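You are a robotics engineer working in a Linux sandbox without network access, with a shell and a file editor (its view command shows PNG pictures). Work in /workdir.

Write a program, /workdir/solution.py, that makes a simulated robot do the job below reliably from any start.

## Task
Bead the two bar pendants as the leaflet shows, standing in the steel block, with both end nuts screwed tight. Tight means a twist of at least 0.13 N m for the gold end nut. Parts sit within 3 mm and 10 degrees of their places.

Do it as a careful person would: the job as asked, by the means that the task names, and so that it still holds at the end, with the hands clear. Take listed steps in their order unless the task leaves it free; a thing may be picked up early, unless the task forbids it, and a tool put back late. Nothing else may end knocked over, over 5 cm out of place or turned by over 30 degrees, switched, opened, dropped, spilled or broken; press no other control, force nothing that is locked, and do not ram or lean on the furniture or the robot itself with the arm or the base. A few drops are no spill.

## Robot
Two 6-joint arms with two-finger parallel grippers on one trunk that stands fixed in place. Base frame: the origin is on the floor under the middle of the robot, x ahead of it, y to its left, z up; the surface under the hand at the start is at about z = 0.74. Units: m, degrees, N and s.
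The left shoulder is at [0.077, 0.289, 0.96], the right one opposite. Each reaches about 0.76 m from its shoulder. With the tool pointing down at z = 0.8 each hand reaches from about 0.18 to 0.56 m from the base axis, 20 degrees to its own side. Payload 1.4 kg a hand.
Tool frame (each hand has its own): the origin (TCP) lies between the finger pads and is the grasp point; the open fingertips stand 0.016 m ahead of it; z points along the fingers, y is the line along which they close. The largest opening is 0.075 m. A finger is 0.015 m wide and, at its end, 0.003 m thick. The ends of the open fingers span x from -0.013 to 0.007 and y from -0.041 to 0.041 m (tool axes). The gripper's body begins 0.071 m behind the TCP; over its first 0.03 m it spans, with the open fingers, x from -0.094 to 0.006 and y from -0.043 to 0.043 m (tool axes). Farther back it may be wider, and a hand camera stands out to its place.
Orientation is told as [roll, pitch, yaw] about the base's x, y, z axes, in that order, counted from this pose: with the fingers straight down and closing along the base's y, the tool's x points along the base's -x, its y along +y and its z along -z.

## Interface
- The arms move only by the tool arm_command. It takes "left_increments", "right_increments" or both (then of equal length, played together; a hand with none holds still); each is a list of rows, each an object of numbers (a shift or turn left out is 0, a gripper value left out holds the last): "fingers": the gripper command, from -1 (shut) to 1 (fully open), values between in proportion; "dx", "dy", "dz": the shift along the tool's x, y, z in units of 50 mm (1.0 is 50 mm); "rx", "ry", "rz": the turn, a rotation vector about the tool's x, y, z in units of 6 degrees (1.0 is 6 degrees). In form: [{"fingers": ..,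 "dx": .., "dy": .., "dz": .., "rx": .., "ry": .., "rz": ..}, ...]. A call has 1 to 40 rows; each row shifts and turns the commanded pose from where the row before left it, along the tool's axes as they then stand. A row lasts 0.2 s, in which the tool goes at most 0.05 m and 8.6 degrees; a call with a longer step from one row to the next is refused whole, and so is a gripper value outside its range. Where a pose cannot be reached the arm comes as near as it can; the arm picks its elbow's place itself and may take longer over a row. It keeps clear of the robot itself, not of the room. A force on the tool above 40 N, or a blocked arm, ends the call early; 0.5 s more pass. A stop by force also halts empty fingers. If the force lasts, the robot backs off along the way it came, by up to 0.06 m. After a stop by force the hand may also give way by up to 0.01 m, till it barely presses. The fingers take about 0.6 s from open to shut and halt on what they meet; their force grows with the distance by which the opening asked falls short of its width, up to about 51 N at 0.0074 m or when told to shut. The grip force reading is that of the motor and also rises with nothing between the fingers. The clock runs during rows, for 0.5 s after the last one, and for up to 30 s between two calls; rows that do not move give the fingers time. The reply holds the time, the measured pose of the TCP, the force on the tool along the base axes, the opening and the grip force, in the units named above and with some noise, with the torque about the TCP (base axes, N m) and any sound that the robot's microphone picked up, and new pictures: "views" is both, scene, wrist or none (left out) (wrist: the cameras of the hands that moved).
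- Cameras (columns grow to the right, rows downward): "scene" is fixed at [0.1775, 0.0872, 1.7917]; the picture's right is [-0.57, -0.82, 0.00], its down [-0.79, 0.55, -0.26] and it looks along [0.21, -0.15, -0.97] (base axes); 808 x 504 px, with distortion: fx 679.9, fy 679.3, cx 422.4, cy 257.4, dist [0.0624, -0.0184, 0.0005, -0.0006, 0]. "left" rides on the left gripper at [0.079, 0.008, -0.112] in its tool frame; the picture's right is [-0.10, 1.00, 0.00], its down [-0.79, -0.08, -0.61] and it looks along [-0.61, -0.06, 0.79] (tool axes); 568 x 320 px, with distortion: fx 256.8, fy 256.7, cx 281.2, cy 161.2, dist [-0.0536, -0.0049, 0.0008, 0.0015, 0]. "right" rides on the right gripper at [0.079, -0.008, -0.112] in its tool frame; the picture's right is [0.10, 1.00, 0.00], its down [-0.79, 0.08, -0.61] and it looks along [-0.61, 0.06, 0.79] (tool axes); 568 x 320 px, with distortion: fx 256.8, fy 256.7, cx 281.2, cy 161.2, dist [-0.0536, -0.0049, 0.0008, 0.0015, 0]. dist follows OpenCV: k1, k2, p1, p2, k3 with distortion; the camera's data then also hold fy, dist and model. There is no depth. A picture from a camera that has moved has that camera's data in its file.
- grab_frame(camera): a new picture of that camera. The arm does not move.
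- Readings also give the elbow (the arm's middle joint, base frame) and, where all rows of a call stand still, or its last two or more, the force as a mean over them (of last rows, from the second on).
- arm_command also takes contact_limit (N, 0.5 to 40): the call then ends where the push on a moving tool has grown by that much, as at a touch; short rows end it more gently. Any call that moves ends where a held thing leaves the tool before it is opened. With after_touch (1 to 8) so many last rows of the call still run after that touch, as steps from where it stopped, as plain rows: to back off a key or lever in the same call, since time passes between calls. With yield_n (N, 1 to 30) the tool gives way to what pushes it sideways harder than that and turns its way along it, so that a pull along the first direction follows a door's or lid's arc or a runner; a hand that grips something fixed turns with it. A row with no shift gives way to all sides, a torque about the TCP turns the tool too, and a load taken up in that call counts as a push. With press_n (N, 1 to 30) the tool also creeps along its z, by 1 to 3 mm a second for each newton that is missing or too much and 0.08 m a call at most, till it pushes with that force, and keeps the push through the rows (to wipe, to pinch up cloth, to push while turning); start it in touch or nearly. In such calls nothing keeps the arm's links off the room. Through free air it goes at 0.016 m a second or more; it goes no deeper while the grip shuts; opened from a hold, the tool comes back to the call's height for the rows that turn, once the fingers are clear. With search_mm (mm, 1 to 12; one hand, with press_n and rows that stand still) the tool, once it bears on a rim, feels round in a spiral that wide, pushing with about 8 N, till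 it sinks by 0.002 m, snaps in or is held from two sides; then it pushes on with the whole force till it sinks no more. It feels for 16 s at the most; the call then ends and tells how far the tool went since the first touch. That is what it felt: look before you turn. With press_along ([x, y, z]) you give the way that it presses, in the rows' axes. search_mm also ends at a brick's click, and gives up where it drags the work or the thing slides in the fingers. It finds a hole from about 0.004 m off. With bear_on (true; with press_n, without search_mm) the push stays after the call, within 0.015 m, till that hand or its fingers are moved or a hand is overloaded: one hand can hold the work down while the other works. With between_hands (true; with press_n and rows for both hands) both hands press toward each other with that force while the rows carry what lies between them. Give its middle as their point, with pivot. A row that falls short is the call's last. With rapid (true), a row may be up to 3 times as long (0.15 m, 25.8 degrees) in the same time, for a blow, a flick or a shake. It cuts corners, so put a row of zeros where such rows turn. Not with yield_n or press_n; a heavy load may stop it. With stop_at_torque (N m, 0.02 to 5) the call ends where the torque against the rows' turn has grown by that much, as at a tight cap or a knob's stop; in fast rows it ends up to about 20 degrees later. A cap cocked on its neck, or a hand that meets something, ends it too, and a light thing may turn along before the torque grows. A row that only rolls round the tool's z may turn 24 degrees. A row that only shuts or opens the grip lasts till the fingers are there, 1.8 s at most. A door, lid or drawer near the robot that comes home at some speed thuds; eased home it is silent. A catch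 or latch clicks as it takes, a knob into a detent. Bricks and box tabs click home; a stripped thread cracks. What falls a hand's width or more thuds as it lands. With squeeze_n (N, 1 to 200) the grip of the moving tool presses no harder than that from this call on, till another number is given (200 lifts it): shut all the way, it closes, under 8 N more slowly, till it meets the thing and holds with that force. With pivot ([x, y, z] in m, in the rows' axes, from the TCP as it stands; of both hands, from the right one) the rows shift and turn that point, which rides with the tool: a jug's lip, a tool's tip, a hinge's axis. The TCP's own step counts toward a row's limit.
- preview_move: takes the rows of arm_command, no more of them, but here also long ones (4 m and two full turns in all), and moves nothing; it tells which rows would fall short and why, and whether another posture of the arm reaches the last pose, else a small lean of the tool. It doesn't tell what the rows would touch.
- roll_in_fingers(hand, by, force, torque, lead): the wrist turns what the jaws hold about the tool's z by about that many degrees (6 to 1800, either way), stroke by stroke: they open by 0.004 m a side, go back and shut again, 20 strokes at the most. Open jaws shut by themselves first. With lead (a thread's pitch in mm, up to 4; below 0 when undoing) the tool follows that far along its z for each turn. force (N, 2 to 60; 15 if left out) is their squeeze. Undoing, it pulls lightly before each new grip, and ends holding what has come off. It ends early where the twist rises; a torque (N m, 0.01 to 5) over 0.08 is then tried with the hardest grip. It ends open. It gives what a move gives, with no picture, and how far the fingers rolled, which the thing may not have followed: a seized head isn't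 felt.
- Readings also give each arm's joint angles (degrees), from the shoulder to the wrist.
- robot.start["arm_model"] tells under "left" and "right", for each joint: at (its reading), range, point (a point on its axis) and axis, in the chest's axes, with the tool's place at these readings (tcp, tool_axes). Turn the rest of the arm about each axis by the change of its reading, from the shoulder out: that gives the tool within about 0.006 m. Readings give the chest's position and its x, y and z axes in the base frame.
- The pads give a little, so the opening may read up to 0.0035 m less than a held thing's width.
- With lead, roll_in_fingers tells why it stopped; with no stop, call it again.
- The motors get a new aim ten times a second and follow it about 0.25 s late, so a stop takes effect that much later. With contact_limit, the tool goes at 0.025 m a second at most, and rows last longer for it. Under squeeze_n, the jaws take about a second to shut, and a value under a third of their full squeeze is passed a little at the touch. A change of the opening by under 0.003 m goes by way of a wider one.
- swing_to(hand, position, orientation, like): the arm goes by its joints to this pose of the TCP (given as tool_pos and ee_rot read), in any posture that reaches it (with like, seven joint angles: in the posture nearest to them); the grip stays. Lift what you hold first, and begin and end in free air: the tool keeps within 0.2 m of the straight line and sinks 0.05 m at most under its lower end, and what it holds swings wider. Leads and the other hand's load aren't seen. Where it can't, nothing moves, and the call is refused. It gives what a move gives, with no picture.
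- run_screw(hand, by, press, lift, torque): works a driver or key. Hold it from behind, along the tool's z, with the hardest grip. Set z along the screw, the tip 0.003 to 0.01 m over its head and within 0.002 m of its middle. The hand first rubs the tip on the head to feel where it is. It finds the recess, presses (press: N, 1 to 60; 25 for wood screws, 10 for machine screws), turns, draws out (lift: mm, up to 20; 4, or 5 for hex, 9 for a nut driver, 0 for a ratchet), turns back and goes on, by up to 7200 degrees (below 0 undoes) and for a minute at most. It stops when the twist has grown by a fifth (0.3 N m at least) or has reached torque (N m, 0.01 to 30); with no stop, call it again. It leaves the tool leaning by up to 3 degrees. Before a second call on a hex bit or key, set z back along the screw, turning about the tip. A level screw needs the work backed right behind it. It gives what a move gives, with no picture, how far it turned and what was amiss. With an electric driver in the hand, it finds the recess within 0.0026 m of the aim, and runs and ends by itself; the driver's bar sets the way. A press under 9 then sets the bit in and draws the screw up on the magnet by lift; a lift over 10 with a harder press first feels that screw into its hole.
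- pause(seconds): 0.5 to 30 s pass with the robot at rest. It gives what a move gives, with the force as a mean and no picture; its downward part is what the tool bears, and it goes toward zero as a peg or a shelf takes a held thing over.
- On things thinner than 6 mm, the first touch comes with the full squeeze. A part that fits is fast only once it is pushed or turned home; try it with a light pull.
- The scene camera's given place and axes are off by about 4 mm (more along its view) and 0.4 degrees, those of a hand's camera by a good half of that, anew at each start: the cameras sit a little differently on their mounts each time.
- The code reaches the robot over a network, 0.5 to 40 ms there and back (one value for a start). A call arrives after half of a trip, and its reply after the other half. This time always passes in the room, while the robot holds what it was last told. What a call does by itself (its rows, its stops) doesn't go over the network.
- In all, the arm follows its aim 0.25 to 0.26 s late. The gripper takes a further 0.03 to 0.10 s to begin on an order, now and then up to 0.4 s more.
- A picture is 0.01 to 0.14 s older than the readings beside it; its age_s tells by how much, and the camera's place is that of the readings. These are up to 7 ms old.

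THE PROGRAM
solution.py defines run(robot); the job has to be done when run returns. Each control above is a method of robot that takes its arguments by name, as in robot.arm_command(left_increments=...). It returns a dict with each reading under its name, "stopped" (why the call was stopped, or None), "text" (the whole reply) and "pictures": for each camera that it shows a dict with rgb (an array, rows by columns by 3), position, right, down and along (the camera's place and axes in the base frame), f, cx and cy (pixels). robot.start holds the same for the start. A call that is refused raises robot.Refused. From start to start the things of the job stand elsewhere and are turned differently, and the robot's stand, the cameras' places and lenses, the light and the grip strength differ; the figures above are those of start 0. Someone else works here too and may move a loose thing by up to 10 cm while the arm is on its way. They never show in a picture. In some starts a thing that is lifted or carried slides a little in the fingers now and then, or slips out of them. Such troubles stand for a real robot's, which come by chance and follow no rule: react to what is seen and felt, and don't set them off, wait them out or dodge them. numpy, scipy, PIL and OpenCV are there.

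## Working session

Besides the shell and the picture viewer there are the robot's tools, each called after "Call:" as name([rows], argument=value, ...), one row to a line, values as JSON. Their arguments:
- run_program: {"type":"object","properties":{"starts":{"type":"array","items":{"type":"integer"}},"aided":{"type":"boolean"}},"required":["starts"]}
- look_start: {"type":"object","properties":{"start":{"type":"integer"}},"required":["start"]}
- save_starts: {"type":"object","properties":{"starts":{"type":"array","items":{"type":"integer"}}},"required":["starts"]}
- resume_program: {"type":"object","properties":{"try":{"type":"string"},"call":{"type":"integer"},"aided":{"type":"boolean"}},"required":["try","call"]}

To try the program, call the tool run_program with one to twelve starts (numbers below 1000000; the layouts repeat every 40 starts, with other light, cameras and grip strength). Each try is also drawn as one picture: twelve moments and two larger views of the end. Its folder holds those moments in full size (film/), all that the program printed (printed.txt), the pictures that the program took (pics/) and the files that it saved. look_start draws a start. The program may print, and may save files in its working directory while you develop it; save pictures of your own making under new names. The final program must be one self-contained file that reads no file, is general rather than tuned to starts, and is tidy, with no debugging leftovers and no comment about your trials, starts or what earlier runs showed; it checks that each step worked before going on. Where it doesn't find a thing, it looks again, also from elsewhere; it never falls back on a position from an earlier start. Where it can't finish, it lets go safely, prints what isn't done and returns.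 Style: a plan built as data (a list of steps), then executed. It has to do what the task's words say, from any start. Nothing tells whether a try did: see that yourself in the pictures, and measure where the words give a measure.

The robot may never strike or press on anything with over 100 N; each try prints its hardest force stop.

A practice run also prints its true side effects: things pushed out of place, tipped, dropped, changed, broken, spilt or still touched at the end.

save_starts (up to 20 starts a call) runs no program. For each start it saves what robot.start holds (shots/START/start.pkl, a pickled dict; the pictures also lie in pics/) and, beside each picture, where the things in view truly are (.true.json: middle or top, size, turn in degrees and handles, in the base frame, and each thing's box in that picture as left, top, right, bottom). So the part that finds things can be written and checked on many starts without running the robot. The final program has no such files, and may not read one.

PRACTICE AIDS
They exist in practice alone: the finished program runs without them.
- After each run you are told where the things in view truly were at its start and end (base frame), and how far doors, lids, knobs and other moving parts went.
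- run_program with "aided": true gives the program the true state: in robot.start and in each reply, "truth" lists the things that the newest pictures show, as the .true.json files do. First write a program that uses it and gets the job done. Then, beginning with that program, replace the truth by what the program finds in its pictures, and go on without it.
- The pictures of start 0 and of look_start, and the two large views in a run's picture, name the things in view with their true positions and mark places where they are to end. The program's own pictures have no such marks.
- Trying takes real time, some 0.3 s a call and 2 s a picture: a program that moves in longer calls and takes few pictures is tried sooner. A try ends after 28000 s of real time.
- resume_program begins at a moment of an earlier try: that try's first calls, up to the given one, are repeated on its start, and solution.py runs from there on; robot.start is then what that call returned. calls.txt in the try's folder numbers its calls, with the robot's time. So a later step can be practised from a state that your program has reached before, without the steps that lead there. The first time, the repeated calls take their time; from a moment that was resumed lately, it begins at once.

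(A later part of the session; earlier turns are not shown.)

Call:
run_program(starts=[42,46,62], aided=true)

```text
start 42: the program ran to its end; ended at 397 s after 150 calls; force stops 0; side effects: none; picture: runs/025_start42/film.png
truly, at the start (base frame, m): gold pendant bar middle [0.425, -0.17, 0.79], turned -90.0 degrees; red bead middle [0.222, 0.21, 0.746], turned 48.0 degrees; white bead middle [0.465, 0.211, 0.756], turned 78.0 degrees; black bead middle [0.48, 0.259, 0.756], turned -34.0 degrees; white bead middle [0.535, -0.05, 0.746], turned 58.0 degrees; gold pendant bar middle [0.425, -0.23, 0.79], turned -90.0 degrees; green bead middle [0.41, 0.3, 0.756], turned 91.0 degrees; blue bead middle [0.224, 0.008, 0.746], turned 118.0 degrees; yellow bead middle [0.22, 0.109, 0.746], turned -153.0 degrees; blue bead middle [0.506, 0.09, 0.746], turned 83.0 degrees; gold end nut middle [0.377, -0.091, 0.758], turned -172.0 degrees; gold end nut middle [0.387, -0.307, 0.758], turned 113.0 degrees; purple bead middle [0.32, 0.222, 0.756], turned -90.0 degrees; steel beading block middle [0.385, 0.0, 0.763], turned -90.0 degrees; grey beading board middle [0.375, 0.0, 0.752], turned -90.0 degrees; pink bead middle [0.375, 0.27, 0.756], turned -90.0 degrees
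truly, at the end (base frame, m): gold pendant bar middle [0.385, 0.035, 0.802], turned -95.0 degrees; red bead middle [0.222, 0.21, 0.746], turned 48.0 degrees; white bead middle [0.465, 0.211, 0.756], turned 78.0 degrees; black bead middle [0.48, 0.259, 0.756], turned -34.0 degrees; gold pendant bar middle [0.425, -0.23, 0.79], turned -90.0 degrees; green bead middle [0.41, 0.3, 0.756], turned 91.0 degrees; blue bead middle [0.224, 0.008, 0.746], turned 118.0 degrees; blue bead middle [0.506, 0.09, 0.746], turned 83.0 degrees; gold end nut middle [0.385, 0.035, 0.84], turned -134.0 degrees; gold end nut middle [0.387, -0.307, 0.758], turned 113.0 degrees; pink bead middle [0.375, 0.27, 0.756], turned -90.0 degrees; purple bead middle [0.32, 0.222, 0.756], turned -90.0 degrees; yellow polishing cloth middle [0.54, 0.527, 0.757]; teal display cloth middle [0.555, -0.535, 0.766]
calls 150 pictures 35

start 46: the program ran to its end; ended at 513 s after 277 calls; force stops 0; side effects: none; picture: runs/025_start46/film.png
truly, at the start (base frame, m): gold pendant bar middle [0.525, -0.27, 0.79], turned -90.0 degrees; red bead middle [0.33, 0.137, 0.746], turned -56.0 degrees; white bead middle [0.313, 0.223, 0.746], turned 112.0 degrees; black bead middle [0.56, 0.139, 0.756], turned 71.0 degrees; white bead middle [0.546, 0.244, 0.746], turned 56.0 degrees; gold pendant bar middle [0.525, -0.33, 0.79], turned -90.0 degrees; green bead middle [0.324, 0.1, 0.746], turned 55.0 degrees; blue bead middle [0.314, -0.139, 0.746], turned -44.0 degrees; yellow bead middle [0.62, -0.057, 0.746], turned -81.0 degrees; blue bead middle [0.31, -0.029, 0.746], turned 43.0 degrees; gold end nut middle [0.598, -0.247, 0.748], turned 66.0 degrees; gold end nut middle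 [0.478, -0.405, 0.758], turned -169.0 degrees; purple bead middle [0.42, 0.122, 0.756], turned -90.0 degrees; pink bead middle [0.475, 0.17, 0.756], turned -90.0 degrees; steel beading block middle [0.485, -0.1, 0.763], turned -90.0 degrees; grey beading board middle [0.475, -0.1, 0.752], turned -90.0 degrees
truly, at the end (base frame, m): gold pendant bar middle [0.485, -0.065, 0.802], turned -95.0 degrees; red bead middle [0.33, 0.137, 0.746], turned -56.0 degrees; white bead middle [0.313, 0.223, 0.746], turned 112.0 degrees; black bead middle [0.56, 0.139, 0.756], turned 71.0 degrees; white bead middle [0.546, 0.244, 0.746], turned 56.0 degrees; gold pendant bar middle [0.525, -0.33, 0.79], turned -90.0 degrees; green bead middle [0.324, 0.1, 0.746], turned 55.0 degrees; blue bead middle [0.314, -0.139, 0.746], turned -44.0 degrees; yellow bead middle [0.62, -0.057, 0.746], turned -81.0 degrees; blue bead middle [0.31, -0.029, 0.746], turned 43.0 degrees; gold end nut middle [0.485, -0.065, 0.84], turned 86.0 degrees; gold end nut middle [0.478, -0.405, 0.758], turned -169.0 degrees; pink bead middle [0.475, 0.17, 0.756], turned -90.0 degrees; purple bead middle [0.42, 0.122, 0.756], turned -90.0 degrees; grey beading board middle [0.475, -0.1, 0.752], turned -90.0 degrees; steel beading block middle [0.485, -0.1, 0.763], turned -90.0 degrees
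calls 277 pictures 39

start 62: the program ran to its end; ended at 401 s after 165 calls; force stops 0; side effects: none; picture: runs/025_start62/film.png
truly, at the start (base frame, m): gold pendant bar middle [0.375, -0.27, 0.79], turned -90.0 degrees; red bead middle [0.482, 0.16, 0.746], turned -168.0 degrees; white bead middle [0.289, -0.003, 0.756], turned -74.0 degrees; black bead middle [0.478, 0.126, 0.746], turned -158.0 degrees; white bead middle [0.482, -0.033, 0.746], turned 116.0 degrees; gold pendant bar middle [0.375, -0.33, 0.79], turned -90.0 degrees; green bead middle [0.252, 0.052, 0.756], turned -92.0 degrees; blue bead middle [0.467, -0.277, 0.746], turned 106.0 degrees; yellow bead middle [0.372, -0.01, 0.756], turned 126.0 degrees; blue bead middle [0.429, -0.094, 0.756], turned 110.0 degrees; gold end nut middle [0.424, -0.252, 0.758], turned 176.0 degrees; gold end nut middle [0.341, -0.378, 0.758], turned 112.0 degrees; purple bead middle [0.27, 0.122, 0.756], turned -90.0 degrees; steel beading block middle [0.335, -0.1, 0.763], turned -90.0 degrees; pink bead middle [0.325, 0.17, 0.756], turned -90.0 degrees; grey beading board middle [0.325, -0.1, 0.752], turned -90.0 degrees
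truly, at the end (base frame, m): gold pendant bar middle [0.335, -0.065, 0.802], turned -95.0 degrees; red bead middle [0.482, 0.16, 0.746], turned -168.0 degrees; white bead middle [0.289, -0.003, 0.756], turned -74.0 degrees; black bead middle [0.478, 0.126, 0.746], turned -158.0 degrees; white bead middle [0.482, -0.033, 0.746], turned 116.0 degrees; gold pendant bar middle [0.375, -0.33, 0.79], turned -90.0 degrees; blue bead middle [0.467, -0.277, 0.746], turned 106.0 degrees; yellow bead middle [0.372, -0.01, 0.756], turned 126.0 degrees; blue bead middle [0.429, -0.094, 0.756], turned 110.0 degrees; gold end nut middle [0.335, -0.065, 0.84], turned -157.0 degrees; gold end nut middle [0.341, -0.378, 0.758], turned 112.0 degrees; yellow polishing cloth middle [0.49, 0.427, 0.757]; pink bead middle [0.325, 0.17, 0.756], turned -90.0 degrees; steel beading block middle [0.335, -0.1, 0.763], turned -90.0 degrees; grey beading board middle [0.325, -0.1, 0.752], turned -90.0 degrees; purple bead middle [0.27, 0.122, 0.756], turned -90.0 degrees
calls 165 pictures 36
```

```bash
cd /workdir; ls; ls runs | tail -20; wc -l src/*; for s in 42 46 62; do echo == $s; grep -n -E "SQUEEZE|turned" runs/025_start$s/log.txt | tail -40 | cut -c1-260; done
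```

```text
dev
exp
pics
runs
shots
solution.py
src
start0
tmp
017_start40
018_start40
019_start40
019_start44
020_start41
020_start43
020_start59
021_start41
021_start42
022_start41
023_start42
023_start44
023_start46
023_start53
024_start42
024_start44
024_start46
025_start42
025_start46
025_start62
   15 src/00_head.py
  137 src/10_geometry.py
  187 src/20_camera.py
  200 src/30_fixtures.py
  108 src/35_parts.py
  384 src/40_arm.py
   91 src/50_space.py
  147 src/55_choices.py
  338 src/60_job.py
   20 src/90_plan.py
 1627 total
== 42
70:59 141    turned [ 0.26  1.04 -0.51  0.45 -0.19 -0.43] [-0.01 -1.3  -1.17] [([0.385, 0.035, 0.802], -95.0, 0), ([0.385, 0.035, 0.843], -121.0, 0), ([0.385, 0.0, 0.763], -90.0, 0)]
72:63 156    turned [ 0.31  0.94 -0.76  0.59 -0.12 -0.45] [ 1.1  -1.2   0.33] [([0.385, 0.035, 0.802], -95.0, 1), ([0.385, 0.036, 0.842], 60.0, 0), ([0.385, 0.0, 0.763], -90.0, 0)]
74:67 170    turned [ 0.26  0.58 -0.42  0.28 -0.21 -0.52] [ 0.24 -1.06 -1.07] [([0.385, 0.035, 0.802], -95.0, 1), ([0.385, 0.035, 0.842], -119.0, 1), ([0.385, 0.0, 0.763], -90.0, 0)]
76:71 185    turned [ 0.31  0.51 -0.28  0.16  0.   -0.63] [ 1.04 -1.77 -0.99] [([0.385, 0.035, 0.802], -95.0, 0), ([0.385, 0.035, 0.842], 62.0, 0), ([0.385, 0.0, 0.763], -90.0, 0)]
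78:75 199    turned [ 0.28  0.53 -0.26  0.16 -0.23 -0.53] [ 0.5  -1.02 -0.65] [([0.385, 0.035, 0.802], -95.0, 0), ([0.385, 0.035, 0.842], -117.0, 0), ([0.385, 0.0, 0.763], -90.0, 0)]
80:79 213    turned [ 0.35  0.41  0.02  0.   -0.22 -0.62] [ 1.14 -1.15 -0.11] [([0.385, 0.035, 0.802], -95.0, 1), ([0.385, 0.036, 0.841], 64.0, 1), ([0.385, 0.0, 0.763], -90.0, 0)]
82:83 227    turned [ 0.24  0.81 -0.77  0.61 -0.22 -0.68] [ 0.18 -0.92 -0.76] [([0.385, 0.035, 0.802], -95.0, 0), ([0.385, 0.035, 0.841], -116.0, 0), ([0.385, 0.0, 0.763], -90.0, 0)]
84:87 242    turned [ 0.26  0.71 -0.38  0.16 -0.23 -0.44] [ 0.28 -1.02  0.13] [([0.385, 0.035, 0.802], -95.0, 0), ([0.385, 0.035, 0.84], 65.0, 0), ([0.385, 0.0, 0.763], -90.0, 0)]
86:91 255    turned [ 0.27  0.98 -1.11  0.94 -0.21 -0.44] [ 0.59 -0.89 -0.87] [([0.385, 0.035, 0.802], -95.0, 0), ([0.385, 0.036, 0.84], -115.0, 0), ([0.385, 0.0, 0.763], -90.0, 0)]
88:95 270    turned [ 0.24  1.27 -1.56  1.25 -0.42 -0.64] [-0.43 -0.66 -0.64] [([0.384, 0.035, 0.802], -95.0, 1), ([0.384, 0.036, 0.84], 65.0, 1), ([0.385, 0.0, 0.763], -90.0, 0)]
90:99 284    turned [ 0.27  0.67 -0.37  0.37 -0.22 -0.81] [ 0.78 -0.69 -0.07] [([0.385, 0.035, 0.802], -97.0, 0), ([0.385, 0.035, 0.84], -114.0, 0), ([0.385, 0.0, 0.763], -90.0, 0)]
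92:103 298    turned [ 0.26  0.51 -0.31  0.23 -0.41 -0.71] [-0.08 -0.62 -1.15] [([0.385, 0.035, 0.802], -96.0, 0), ([0.385, 0.034, 0.84], -113.0, 0), ([0.385, 0.0, 0.763], -90.0, 0)]
93:107 308 SQUEEZE 18 16.2 12.3
94:108 311    turned [ 0.17 -0.5  -0.36  0.29 -0.32 -0.71] [-0.69 -0.94 -1.99] [-0.02, 0.07, 0.08] [4.4, 4.1, -0.1]  False
95:109 313    turned [ 0.2   0.47 -0.6   0.32 -0.5  -1.09] [-0.88 -1.14 -2.51] [0.04, 0.02, 0.15] [-2.5, -4.2, 0.2]  False
96:110 315    turned [ 0.23  0.58 -0.58  0.26 -0.61 -0.95] [-1.21 -0.94 -1.52] [0.0, 0.02, 0.15] [0.3, 2.3, 0.4] [([0.385, 0.035, 0.802], -97.0, 0), ([0.385, 0.035, 0.84], -117.0, 0), ([0.385, 0.0, 0.763], -90.0, 0)] False
97:113 321 SQUEEZE 26 25.3 11.9
98:114 323    turned [ 0.25 -0.71  0.37 -0.07 -0.63 -1.18] [ 0.7   0.47 -0.35] [-0.04, 0.03, 0.14] [4.2, 2.3, 0.8]  False
99:115 325    turned [ 0.24  0.65 -0.48  0.31 -0.64 -1.51] [-0.09 -0.61 -0.51] [0.04, 0.02, 0.21] [0.1, -2.4, 0.4]  False
100:116 327    turned [ 0.22  0.73 -0.7   0.65 -0.51 -1.13] [-0.04 -0.32 -0.72] [0.03, 0.01, 0.1] [0.7, -0.4, 1.1] [([0.385, 0.035, 0.802], -98.0, 0), ([0.386, 0.035, 0.84], -120.0, 0), ([0.385, 0.0, 0.763], -90.0, 0)] False
101:119 333 SQUEEZE 34 28.3 11.9
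102:120 335    turned [ 0.31 -0.68  0.59 -0.4  -0.74 -1.46] [0.87 0.08 0.74] [-0.02, 0.03, 0.16] [5.1, 3.6, 0.3]  False
103:121 337    turned [ 0.24  0.7  -0.47  0.6  -0.6  -1.43] [0.87 0.41 0.14] [0.05, -0.04, 0.18] [-2.8, -4.3, 0.6]  False
104:122 339    turned [ 0.33  1.03 -1.06  1.22 -0.34 -1.22] [ 1.86 -0.42  0.19] [0.04, -0.05, 0.12] [-3.2, -4.8, 1.0] [([0.385, 0.035, 0.802], -98.0, 0), ([0.385, 0.035, 0.84], -121.0, 0), ([0.385, 0.0, 0.763], -90.0, 0)] False
105:125 345 SQUEEZE 42 38.4 12.1
106:126 347    turned [ 0.15 -0.84  0.71 -0.56 -0.56 -1.79] [ 0.31  0.29 -0.02] [0.0, 0.06, 0.24] [2.7, 1.7, -0.4]  False
107:127 349    turned [ 0.22  0.66 -0.48  0.73 -0.52 -1.32] [ 1.3   0.7  -0.41] [0.05, -0.03, 0.15] [-2.7, -3.3, -0.7]  False
108:128 352    turned [ 0.29  0.87 -0.91  0.96 -0.61 -1.42] [ 0.57 -0.22 -0.52] [0.03, 0.01, 0.15] [-1.6, -3.7, 0.4] [([0.385, 0.035, 0.802], -98.0, 0), ([0.385, 0.035, 0.84], -132.0, 0), ([0.385, 0.0, 0.763], -90.0, 0)] False
109:131 357 SQUEEZE 50 51.7 12.0
110:132 359    turned [ 0.16 -0.71  0.48 -0.4  -0.56 -1.68] [0.1  0.1  0.04] [-0.05, 0.02, 0.29] [2.8, 2.9, 0.0]  False
111:133 362    turned [ 0.15  0.75 -0.66  0.83 -0.6  -1.92] [ 0.71  0.64 -0.5 ] [0.04, 0.02, 0.29] [-0.4, -1.3, 0.6]  False
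112:134 364    turned [ 0.17  0.76 -0.68  0.8  -0.62 -2.49] [ 0.28 -0.15 -0.44] [0.03, 0.0, 0.36] [-1.3, -4.1, -0.1] [([0.385, 0.035, 0.802], -101.0, 0), ([0.385, 0.035, 0.84], -140.0, 0), ([0.385, 0.0, 0.763], -90.0, 0)] False
113:137 369 SQUEEZE 200 51.9 12.2
114:138 371    turned [ 0.21 -0.52  0.16 -0.02 -0.67 -1.56] [0.22 0.3  0.11] [-0.04, 0.01, 0.23] [3.6, 2.6, 0.2]  False
115:139 373    turned [ 0.16  0.59 -0.25  0.42 -0.54 -1.68] [0.79 0.6  0.14] [0.03, -0.01, 0.29] [0.8, 0.2, -0.3]  False
116:140 375    turned [ 0.24  0.47 -0.09  0.47 -0.51 -2.43] [ 1.67  0.05 -0.07] [0.06, -0.03, 0.34] [-1.8, -2.3, 0.7] [([0.385, 0.035, 0.802], -101.0, 0), ([0.385, 0.035, 0.84], -140.0, 0), ([0.385, 0.0, 0.763], -90.0, 0)] False
117:143 380 SQUEEZE 200 52.1 12.0
118:144 382    turned [ 0.18 -0.47  0.13 -0.31 -0.45 -1.41] [-0.44 -0.91  0.32] [-0.01, 0.03, 0.21] [-0.5, -0.9, -0.4]  False
119:145 384    turned [ 0.22  0.64 -0.25  0.29 -0.84 -2.29] [0.42 0.21 0.47] [0.01, 0.0, 0.35] [-1.9, -2.8, -0.7]  False
120:146 386    turned [ 0.21  0.53 -0.1   0.25 -0.65 -2.35] [ 0.53 -0.12  0.34] [0.03, -0.03, 0.36] [-1.6, -2.4, 0.4] [([0.385, 0.035, 0.802], -101.0, 0), ([0.385, 0.035, 0.84], -141.0, 0), ([0.385, 0.0, 0.763], -90.0, 0)] False
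== 46
115:168 305    turned [ 0.08  0.86 -0.73  0.62 -0.16 -0.34] [-0.51  0.23  0.08] [([0.485, -0.065, 0.802], -95.0, 1), ([0.486, -0.064, 0.841], -74.0, 1), ([0.485, -0.1, 0.763], -90.0, 0)]
117:175 317    turned [ 0.19  0.67 -0.33  0.25 -0.56 -0.59] [-0.51  0.35  0.27] [([0.485, -0.065, 0.802], -95.0, 0), ([0.485, -0.064, 0.841], -152.0, 0), ([0.485, -0.1, 0.763], -90.0, 0)]
119:180 327    turned [ 0.12  0.68 -0.44  0.36 -0.46 -0.65] [-0.48  0.79 -0.11] [([0.485, -0.064, 0.802], -95.0, 1), ([0.486, -0.064, 0.841], 130.0, 1), ([0.485, -0.1, 0.763], -90.0, 0)]
121:185 337    turned [ 0.22  0.6  -0.28  0.35 -0.46 -0.66] [ 0.39  0.17 -0.07] [([0.485, -0.065, 0.802], -95.0, 0), ([0.485, -0.064, 0.841], 51.0, 0), ([0.485, -0.1, 0.763], -90.0, 0)]
123:190 348    turned [ 0.12  0.61 -0.42  0.37 -0.52 -0.69] [-0.54  0.87 -0.61] [([0.485, -0.064, 0.802], -95.0, 1), ([0.485, -0.064, 0.841], -26.0, 1), ([0.485, -0.1, 0.763], -90.0, 0)]
125:196 358    turned [ 0.09  0.41  0.06 -0.13 -0.36 -0.51] [-0.82  0.56 -0.3 ] [([0.485, -0.064, 0.802], -95.0, 1), ([0.486, -0.064, 0.84], -103.0, 1), ([0.485, -0.1, 0.763], -90.0, 0)]
127:201 369    turned [ 0.21  0.35  0.11 -0.1  -0.53 -0.43] [-0.48  0.53 -0.59] [([0.485, -0.064, 0.802], -95.0, 1), ([0.485, -0.064, 0.841], 179.0, 1), ([0.485, -0.1, 0.763], -90.0, 0)]
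129:206 379    turned [ 0.18  0.8  -0.68  0.64 -0.44 -0.63] [-0.62  0.02 -0.53] [([0.485, -0.065, 0.802], -95.0, 1), ([0.486, -0.064, 0.84], 101.0, 1), ([0.485, -0.1, 0.763], -90.0, 0)]
131:211 389    turned [ 0.16  0.53 -0.1   0.21 -0.33 -0.52] [0.47 0.45 0.22] [([0.486, -0.065, 0.802], -94.0, 1), ([0.487, -0.065, 0.84], 32.0, 1), ([0.485, -0.1, 0.763], -90.0, 0)]
133:217 400    turned [ 0.13  0.65 -0.42  0.09 -0.73 -0.59] [-1.79  0.92 -0.37] [([0.485, -0.064, 0.802], -95.0, 1), ([0.485, -0.064, 0.84], -45.0, 1), ([0.485, -0.1, 0.763], -90.0, 0)]
135:223 411    turned [ 0.2   0.8  -0.92  0.8  -0.54 -0.54] [-0.86  0.09 -1.41] [([0.485, -0.065, 0.802], -95.0, 1), ([0.486, -0.064, 0.84], -119.0, 1), ([0.485, -0.1, 0.763], -90.0, 0)]
137:229 421    turned [ 0.19  0.54 -0.07  0.18 -0.61 -0.83] [0.16 0.76 0.4 ] [([0.485, -0.065, 0.802], -95.0, 0), ([0.485, -0.064, 0.84], 162.0, 0), ([0.485, -0.1, 0.763], -90.0, 0)]
138:233 428 SQUEEZE 18 16.8 12.4
139:234 430    turned [ 0.14 -1.09  0.4  -0.39 -0.47 -0.64] [-1.38 -0.02 -3.52] [0.04, 0.03, 0.04] [3.2, 1.5, 0.3]  False
140:235 432    turned [ 0.22  0.61 -0.98  0.88 -0.75 -0.85] [-1.55 -0.16 -3.66] [0.08, -0.01, 0.04] [-2.8, -1.9, 0.1]  False
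141:236 434    turned [ 0.16  0.58 -0.76  0.76 -0.63 -1.23] [-0.49  0.41 -2.31] [0.02, 0.01, 0.11] [0.4, 0.9, 0.3] [([0.485, -0.065, 0.803], -98.0, 1), ([0.486, -0.064, 0.841], 102.0, 1), ([0.485, -0.1, 0.763], -90.0, 0)] False
142:239 440 SQUEEZE 26 18.6 12.1
143:240 441    turned [ 0.13 -0.53  0.05 -0.05 -0.47 -1.31] [-0.24  0.13 -0.32] [-0.03, 0.05, 0.16] [2.1, 0.4, 0.2]  False
144:241 443    turned [ 0.17  0.67 -0.32  0.38 -0.52 -1.38] [0.56 0.31 0.43] [0.02, 0.02, 0.18] [-1.1, -1.4, 1.0]  False
145:242 446    turned [ 0.21  0.53 -0.06  0.33 -0.51 -1.32] [1.09 0.31 0.43] [0.03, -0.04, 0.08] [1.3, 0.1, 0.9] [([0.485, -0.064, 0.802], -97.0, 1), ([0.486, -0.064, 0.84], 99.0, 1), ([0.485, -0.1, 0.763], -90.0, 0)] False
146:245 451 SQUEEZE 34 27.3 12.1
147:246 452    turned [ 0.03 -0.75  0.1  -0.08 -0.21 -1.26] [-0.61  0.09 -1.99] [0.01, 0.05, 0.21] [3.1, 1.2, 1.3]  False
148:247 454    turned [ 0.08  0.53 -0.43  0.35 -0.36 -1.38] [-0.42  0.09 -1.28] [0.04, -0.03, 0.19] [-2.3, -0.4, 0.5]  False
149:248 457    turned [ 0.15  0.35 -0.04  0.08 -0.49 -1.26] [-0.37  0.14 -1.17] [0.01, -0.04, 0.13] [-4.1, -2.4, -0.8] [([0.485, -0.065, 0.802], -97.0, 0), ([0.485, -0.065, 0.84], 97.0, 0), ([0.485, -0.1, 0.763], -90.0, 0)] False
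150:251 462 SQUEEZE 42 38.9 11.9
151:252 464    turned [ 0.01 -0.57  0.11 -0.17 -0.31 -1.65] [-0.61  0.31 -0.45] [0.04, 0.05, 0.27] [0.6, -0.6, -0.9]  False
152:253 466    turned [ 0.21  0.72 -0.41  0.76 -0.35 -1.36] [1.73 0.59 0.5 ] [-0.04, 0.0, 0.2] [2.1, 0.2, 0.5]  False
153:254 468    turned [ 0.14  0.37  0.19  0.45 -0.18 -1.74] [2.4  0.25 0.37] [-0.02, 0.01, 0.23] [1.3, -0.1, -0.1] [([0.485, -0.065, 0.802], -100.0, 0), ([0.485, -0.064, 0.84], 84.0, 0), ([0.485, -0.1, 0.763], -90.0, 0)] False
154:257 473 SQUEEZE 50 51.0 11.8
155:258 475    turned [ 0.13 -0.58  0.17 -0.17 -0.59 -1.91] [-0.11  0.15 -0.21] [-0.02, 0.06, 0.26] [2.7, 1.0, -0.3]  False
156:259 477    turned [ 0.05  0.7  -0.4   0.64 -0.5  -2.21] [1.05 0.92 0.36] [0.03, -0.06, 0.36] [-2.7, -2.6, -1.0]  False
157:260 479    turned [ 0.14  0.75 -0.61  0.92 -0.43 -2.58] [ 1.23 -0.1  -0.1 ] [0.01, -0.09, 0.35] [-5.5, -3.8, 0.4] [([0.485, -0.065, 0.802], -101.0, 0), ([0.485, -0.064, 0.84], 79.0, 0), ([0.485, -0.1, 0.763], -90.0, 0)] False
158:263 484 SQUEEZE 200 51.1 12.3
159:264 486    turned [ 0.19 -0.67 -0.02 -0.49 -0.6  -2.04] [-2.08 -1.62 -2.  ] [-0.02, 0.02, 0.23] [3.0, 0.2, -0.9]  False
160:265 488    turned [ 0.1   0.33 -0.14  0.1  -0.53 -2.47] [-0.4  -0.5  -1.66] [0.05, -0.03, 0.36] [-4.0, -3.4, 0.4]  False
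161:266 491    turned [ 0.08  0.5  -0.37  0.39 -0.71 -2.63] [-0.88  0.11 -1.22] [0.09, -0.04, 0.38] [-4.2, -3.1, 0.1] [([0.485, -0.065, 0.802], -101.0, 0), ([0.485, -0.064, 0.84], 79.0, 0), ([0.485, -0.1, 0.763], -90.0, 0)] False
162:269 495 SQUEEZE 200 51.4 12.1
163:270 497    turned [-0.04 -0.4  -0.    0.01 -0.17 -1.67] [-0.08  0.54  0.49] [0.0, 0.05, 0.25] [3.9, 0.9, -1.6]  False
164:271 500    turned [ 0.2   0.58 -0.13  0.65 -0.46 -2.39] [2.38 0.73 0.72] [0.02, -0.06, 0.35] [0.0, -1.2, 0.4]  False
165:272 502    turned [ 0.06  0.83 -0.63  0.99 -0.31 -2.6 ] [1.43 0.26 0.4 ] [0.02, -0.01, 0.38] [-3.8, -4.1, -0.1] [([0.485, -0.064, 0.802], -101.0, 0), ([0.485, -0.064, 0.84], 78.0, 0), ([0.485, -0.1, 0.763], -90.0, 0)] False
== 62
87:74 152    turned [ 0.24  0.89 -0.55  0.67  0.23 -0.65] [-0.31 -0.84 -1.31] [([0.335, -0.065, 0.802], -95.0, 0), ([0.335, -0.065, 0.843], -152.0, 0), ([0.335, -0.1, 0.763], -90.0, 0)]
89:78 166    turned [ 0.28  0.5  -0.5   0.52  0.21 -0.74] [ 0.59 -0.83 -1.23] [([0.335, -0.065, 0.802], -95.0, 1), ([0.335, -0.064, 0.843], 28.0, 1), ([0.335, -0.1, 0.763], -90.0, 0)]
91:82 181    turned [ 0.1   0.26 -0.2   0.25  0.49 -0.42] [ 0.77 -0.38 -1.48] [([0.335, -0.064, 0.802], -95.0, 1), ([0.335, -0.064, 0.842], -151.0, 1), ([0.335, -0.1, 0.763], -90.0, 0)]
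93:86 194    turned [ 0.26  0.58 -0.55  0.58 -0.1  -0.62] [ 0.05  0.17 -0.94] [([0.335, -0.064, 0.802], -95.0, 1), ([0.334, -0.064, 0.842], 29.0, 1), ([0.335, -0.1, 0.763], -90.0, 0)]
95:90 208    turned [ 0.16  0.56 -0.72  0.72  0.05 -0.33] [-0.28  0.11 -1.84] [([0.335, -0.064, 0.802], -95.0, 1), ([0.334, -0.063, 0.842], -151.0, 1), ([0.335, -0.1, 0.763], -90.0, 0)]
97:94 222    turned [ 0.42  0.69 -0.77  0.76 -0.21 -0.62] [ 0.16 -0.58 -1.23] [([0.335, -0.065, 0.802], -95.0, 1), ([0.334, -0.064, 0.841], 29.0, 1), ([0.335, -0.1, 0.763], -90.0, 0)]
99:98 236    turned [ 0.26  0.67 -0.51  0.43  0.01 -0.47] [ 0.16 -0.12 -0.34] [([0.335, -0.064, 0.802], -95.0, 1), ([0.335, -0.064, 0.841], -150.0, 1), ([0.335, -0.1, 0.763], -90.0, 0)]
101:102 250    turned [ 0.22  0.67 -0.49  0.47  0.06 -0.36] [ 0.3   0.15 -0.25] [([0.335, -0.064, 0.802], -95.0, 2), ([0.334, -0.063, 0.841], 29.0, 2), ([0.335, -0.1, 0.763], -90.0, 0)]
103:106 264    turned [ 0.1   0.64 -0.58  0.52  0.25 -0.45] [-0.07 -0.11 -0.75] [([0.335, -0.064, 0.802], -95.0, 1), ([0.334, -0.064, 0.84], -151.0, 1), ([0.335, -0.1, 0.763], -90.0, 0)]
105:110 278    turned [ 0.18  0.54 -0.46  0.39  0.12 -0.13] [ 0.18 -0.09 -0.9 ] [([0.335, -0.064, 0.802], -95.0, 1), ([0.334, -0.064, 0.84], 30.0, 1), ([0.335, -0.1, 0.763], -90.0, 0)]
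107:114 292    turned [ 0.25  0.53 -0.43  0.37 -0.06 -0.8 ] [-0.3  -0.2  -0.76] [([0.335, -0.065, 0.802], -95.0, 0), ([0.335, -0.064, 0.84], -132.0, 1), ([0.335, -0.1, 0.763], -90.0, 0)]
109:118 305    turned [ 0.12  0.61 -0.54  0.41 -0.4  -0.43] [-1.63  1.08 -0.86] [([0.335, -0.065, 0.802], -96.0, 0), ([0.335, -0.065, 0.84], -136.0, 0), ([0.335, -0.1, 0.763], -90.0, 0)]
110:122 316 SQUEEZE 18 14.5 12.5
111:123 318    turned [ 0.08 -0.74  0.39 -0.43 -0.14 -1.01] [-0.3  -1.   -0.56] [0.0, 0.05, 0.11] [2.0, 2.4, -0.1]  False
112:124 320    turned [ 0.24  0.81 -0.73  0.57 -0.42 -0.81] [-0.11 -0.66 -0.54] [0.0, -0.01, 0.12] [-0.4, -1.2, -0.1]  False
113:125 322    turned [ 0.21  0.58 -0.49  0.29 -0.53 -0.77] [-0.66 -0.31 -0.76] [0.02, 0.02, 0.05] [-0.2, -1.9, 0.3] [([0.335, -0.065, 0.802], -96.0, 0), ([0.335, -0.064, 0.84], -138.0, 0), ([0.335, -0.1, 0.763], -90.0, 0)] False
114:128 327 SQUEEZE 26 25.6 12.2
115:129 329    turned [ 0.31 -0.7   0.18 -0.12 -0.46 -1.22] [ 0.11 -1.31 -1.22] [0.0, 0.03, 0.14] [-0.9, -0.8, -1.2]  False
116:130 332    turned [ 0.13  0.42 -0.29  0.04 -0.37 -0.89] [-0.71 -0.53 -0.97] [0.0, 0.0, 0.17] [0.6, 0.0, 0.5]  False
117:131 334    turned [ 0.24  0.67 -0.74  0.58 -0.66 -1.04] [-0.96 -0.52 -1.27] [0.04, -0.03, 0.12] [-1.8, -2.1, 0.1] [([0.335, -0.065, 0.802], -97.0, 0), ([0.335, -0.065, 0.84], -142.0, 0), ([0.335, -0.1, 0.763], -90.0, 0)] False
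118:134 339 SQUEEZE 34 29.3 12.3
119:135 341    turned [ 0.16 -0.83  0.41 -0.2  -0.33 -1.1 ] [ 0.38 -0.31 -1.02] [-0.04, 0.03, 0.17] [4.0, 3.7, -0.6]  False
120:136 343    turned [ 0.19  0.6  -0.63  0.41 -0.41 -0.87] [-0.62 -0.84 -1.17] [0.03, 0.02, 0.1] [-0.2, -1.3, -0.5]  False
121:137 345    turned [ 0.26  0.78 -0.86  0.4  -0.92 -1.12] [-2.37 -1.03 -1.13] [0.03, 0.03, 0.09] [-1.5, -2.3, 0.7] [([0.335, -0.065, 0.802], -98.0, 0), ([0.335, -0.065, 0.84], -144.0, 0), ([0.335, -0.1, 0.763], -90.0, 0)] False
122:140 350 SQUEEZE 42 40.7 12.2
123:141 352    turned [ 0.08 -0.67  0.22 -0.22 -0.26 -1.31] [-0.51 -0.83 -0.87] [-0.02, 0.02, 0.21] [2.3, 1.0, 0.6]  False
124:142 355    turned [ 0.04  0.4  -0.24  0.19 -0.33 -1.68] [ 0.04 -0.2  -0.82] [-0.01, 0.01, 0.31] [0.0, -0.1, 0.1]  False
125:143 357    turned [ 0.2   0.57 -0.54  0.38 -0.67 -1.55] [-0.93 -0.62 -1.06] [-0.01, 0.02, 0.21] [-2.8, -2.4, 0.3] [([0.335, -0.065, 0.802], -99.0, 0), ([0.335, -0.065, 0.84], -156.0, 0), ([0.335, -0.1, 0.763], -90.0, 0)] False
126:146 362 SQUEEZE 50 51.9 11.9
127:147 364    turned [ 0.03 -0.84  0.3   0.08 -0.45 -2.48] [ 0.81  0.21 -1.37] [0.0, 0.04, 0.42] [2.4, 0.1, -1.3]  False
128:148 366    turned [ 0.09  0.59 -0.65  0.71 -0.53 -2.05] [ 0.06 -0.17 -1.25] [0.01, -0.06, 0.36] [-1.2, -1.6, -0.3]  False
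129:149 368    turned [ 0.19  0.56 -0.67  1.14 -0.08 -1.4 ] [ 2.08 -0.08 -1.44] [0.06, -0.03, 0.21] [-1.9, -4.3, -0.1] [([0.335, -0.065, 0.802], -99.0, 0), ([0.334, -0.065, 0.84], -161.0, 0), ([0.335, -0.1, 0.763], -90.0, 0)] False
130:152 373 SQUEEZE 200 52.2 12.0
131:153 375    turned [ 0.11 -0.56  0.07 -0.16 -0.35 -2.33] [-0.18 -1.59 -0.87] [0.0, 0.05, 0.39] [3.4, 2.0, 0.1]  False
132:154 377    turned [ 0.05  0.44 -0.32  0.15 -0.42 -1.89] [-0.49 -0.59 -0.93] [0.02, 0.0, 0.34] [-0.5, -2.6, 0.2]  False
133:155 380    turned [ 0.17  0.79 -0.93  1.22 -0.27 -1.64] [ 1.02 -0.26 -1.12] [0.01, -0.02, 0.2] [-2.1, -2.6, -0.7] [([0.335, -0.065, 0.802], -99.0, 0), ([0.334, -0.065, 0.84], -161.0, 0), ([0.335, -0.1, 0.763], -90.0, 0)] False
134:158 384 SQUEEZE 200 51.9 11.8
135:159 386    turned [ 0.11 -0.85  0.38 -0.03 -0.63 -2.68] [ 0.84  0.18 -1.25] [-0.02, 0.0, 0.4] [3.1, 0.7, 0.6]  False
136:160 389    turned [ 0.19  0.53 -0.54  0.54 -0.62 -1.91] [ 0.11 -0.43 -1.25] [0.04, -0.03, 0.32] [-0.5, -1.7, -0.2]  False
137:161 391    turned [-0.04  0.51 -0.51  0.39 -0.34 -1.17] [-1.2   0.05 -1.32] [0.05, 0.0, 0.21] [-1.1, -1.5, 0.9] [([0.335, -0.065, 0.802], -99.0, 0), ([0.335, -0.064, 0.84], -161.0, 0), ([0.335, -0.1, 0.763], -90.0, 0)] False
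```

```bash
cd /workdir; cat exp/t1.py; cat exp/aid.py
```

```text
def _t(self,place):
    return [(t["centre"], t["yaw"], t["tilt"]) for t in TAPE.truth if ("nut" in t["name"] or "block" in t["name"] or "bar" in t["name"]) and norm(flat(TAPE.to_world(t["centre"]) - place)) < (0.04 if "block" in t["name"] else 0.02)]
def _tighten(self, name, side):
    place = self.fixtures.slot(side) + (BAR_HEIGHT + 0.001) * UP
    arm, poses = self.stroke_for(place)
    self.use(arm)
    p, R = poses[0]; point = pad_point(R, 0.0065, 0)
    arm.travel((p + 0.025 * UP, R), opening=0.025, look=True)
    self.look(arm)
    arm.go(poses[0], step=0.006)
    n=int(2300 / (7.8 * (len(poses)-1)))+1
    for stroke in range(n):
        arm.fingers(0, squeeze_n=10)
        log("stroke", stroke, len(poses), round(arm.opening * 1e3, 1), (arm.place(point) - place) * 1e3)
        arm.follow(poses[1:], turn=8.4, push=-UP * (1.0 if stroke < 2 else 0.0), look=stroke%4==0 or stroke>n-4)
        log("   turned", np.degrees(arm.lag), (arm.place(point) - place) * 1e3, _t(self,place))
        arm.fingers(0.024)
        arm.go(*poses[-2::-1], turn=8.4)
    m=len(poses)//2
    for squeeze in (18,26,34,42,50,200,200):
        arm.go(*poses[1:m-4],turn=8.4) if squeeze==18 else None
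        arm.fingers(0,squeeze_n=squeeze); log('SQUEEZE',squeeze,arm.reply[arm.hand+'_grip_force'],round(arm.opening*1e3,1))
        for a,b in ((m-4,m-1),(m-1,m+2),(m+2,m+5)):
            arm.follow(poses[a:b],turn=4.2,look=b==m+5)
            log("   turned", np.degrees(arm.lag), (arm.place(point) - place) * 1e3, arm.reply[arm.hand + "_moment"],arm.reply[arm.hand + "_force"],_t(self,place) if b==m+5 else '', 'crack' in arm.reply['text'])
        arm.fingers(0.024); arm.go(*poses[m+3:m-6:-1],turn=8.4)
    arm.go((arm.pose[0] + 0.03 * UP, arm.pose[1]), step=0.01)
PLAN=[(Job.seat,'bar','left'),(Job.cap,'nut','left'),(_tighten,'nut','left')]
def tname(t):
    n=t['name']; return 'bar' if 'bar' in n else 'nut' if 'nut' in n else n.split()[0]
def _survey(self,views):
    seen=[]
    for n,k,r in TAPE.log:
        for t in r.get('truth') or []:
            if not any(t['name']==u['name'] and norm(np.array(t['centre'])-u['centre'])<.008 for u in seen): seen.append(t)
    B=np.array([t for t in seen if 'board' in t['name']][0]['centre'])*[1,1,0]
    TAPE.to_world=lambda c:self.fixtures.board.point(np.array(c)-B)
    log('board',self.fixtures.board.place,B)
    self.parts=[Part('bar',p+UP*BAR.half) for p in self.fixtures.board.point(STAND_ON_BOARD+BARS_IN_STAND)]
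    for t in seen:
        if 'bead' in t['name'].split() or 'nut' in t['name']: self.parts.append(Part(tname(t),TAPE.to_world(t['centre'])))
Job.survey=_survey
```

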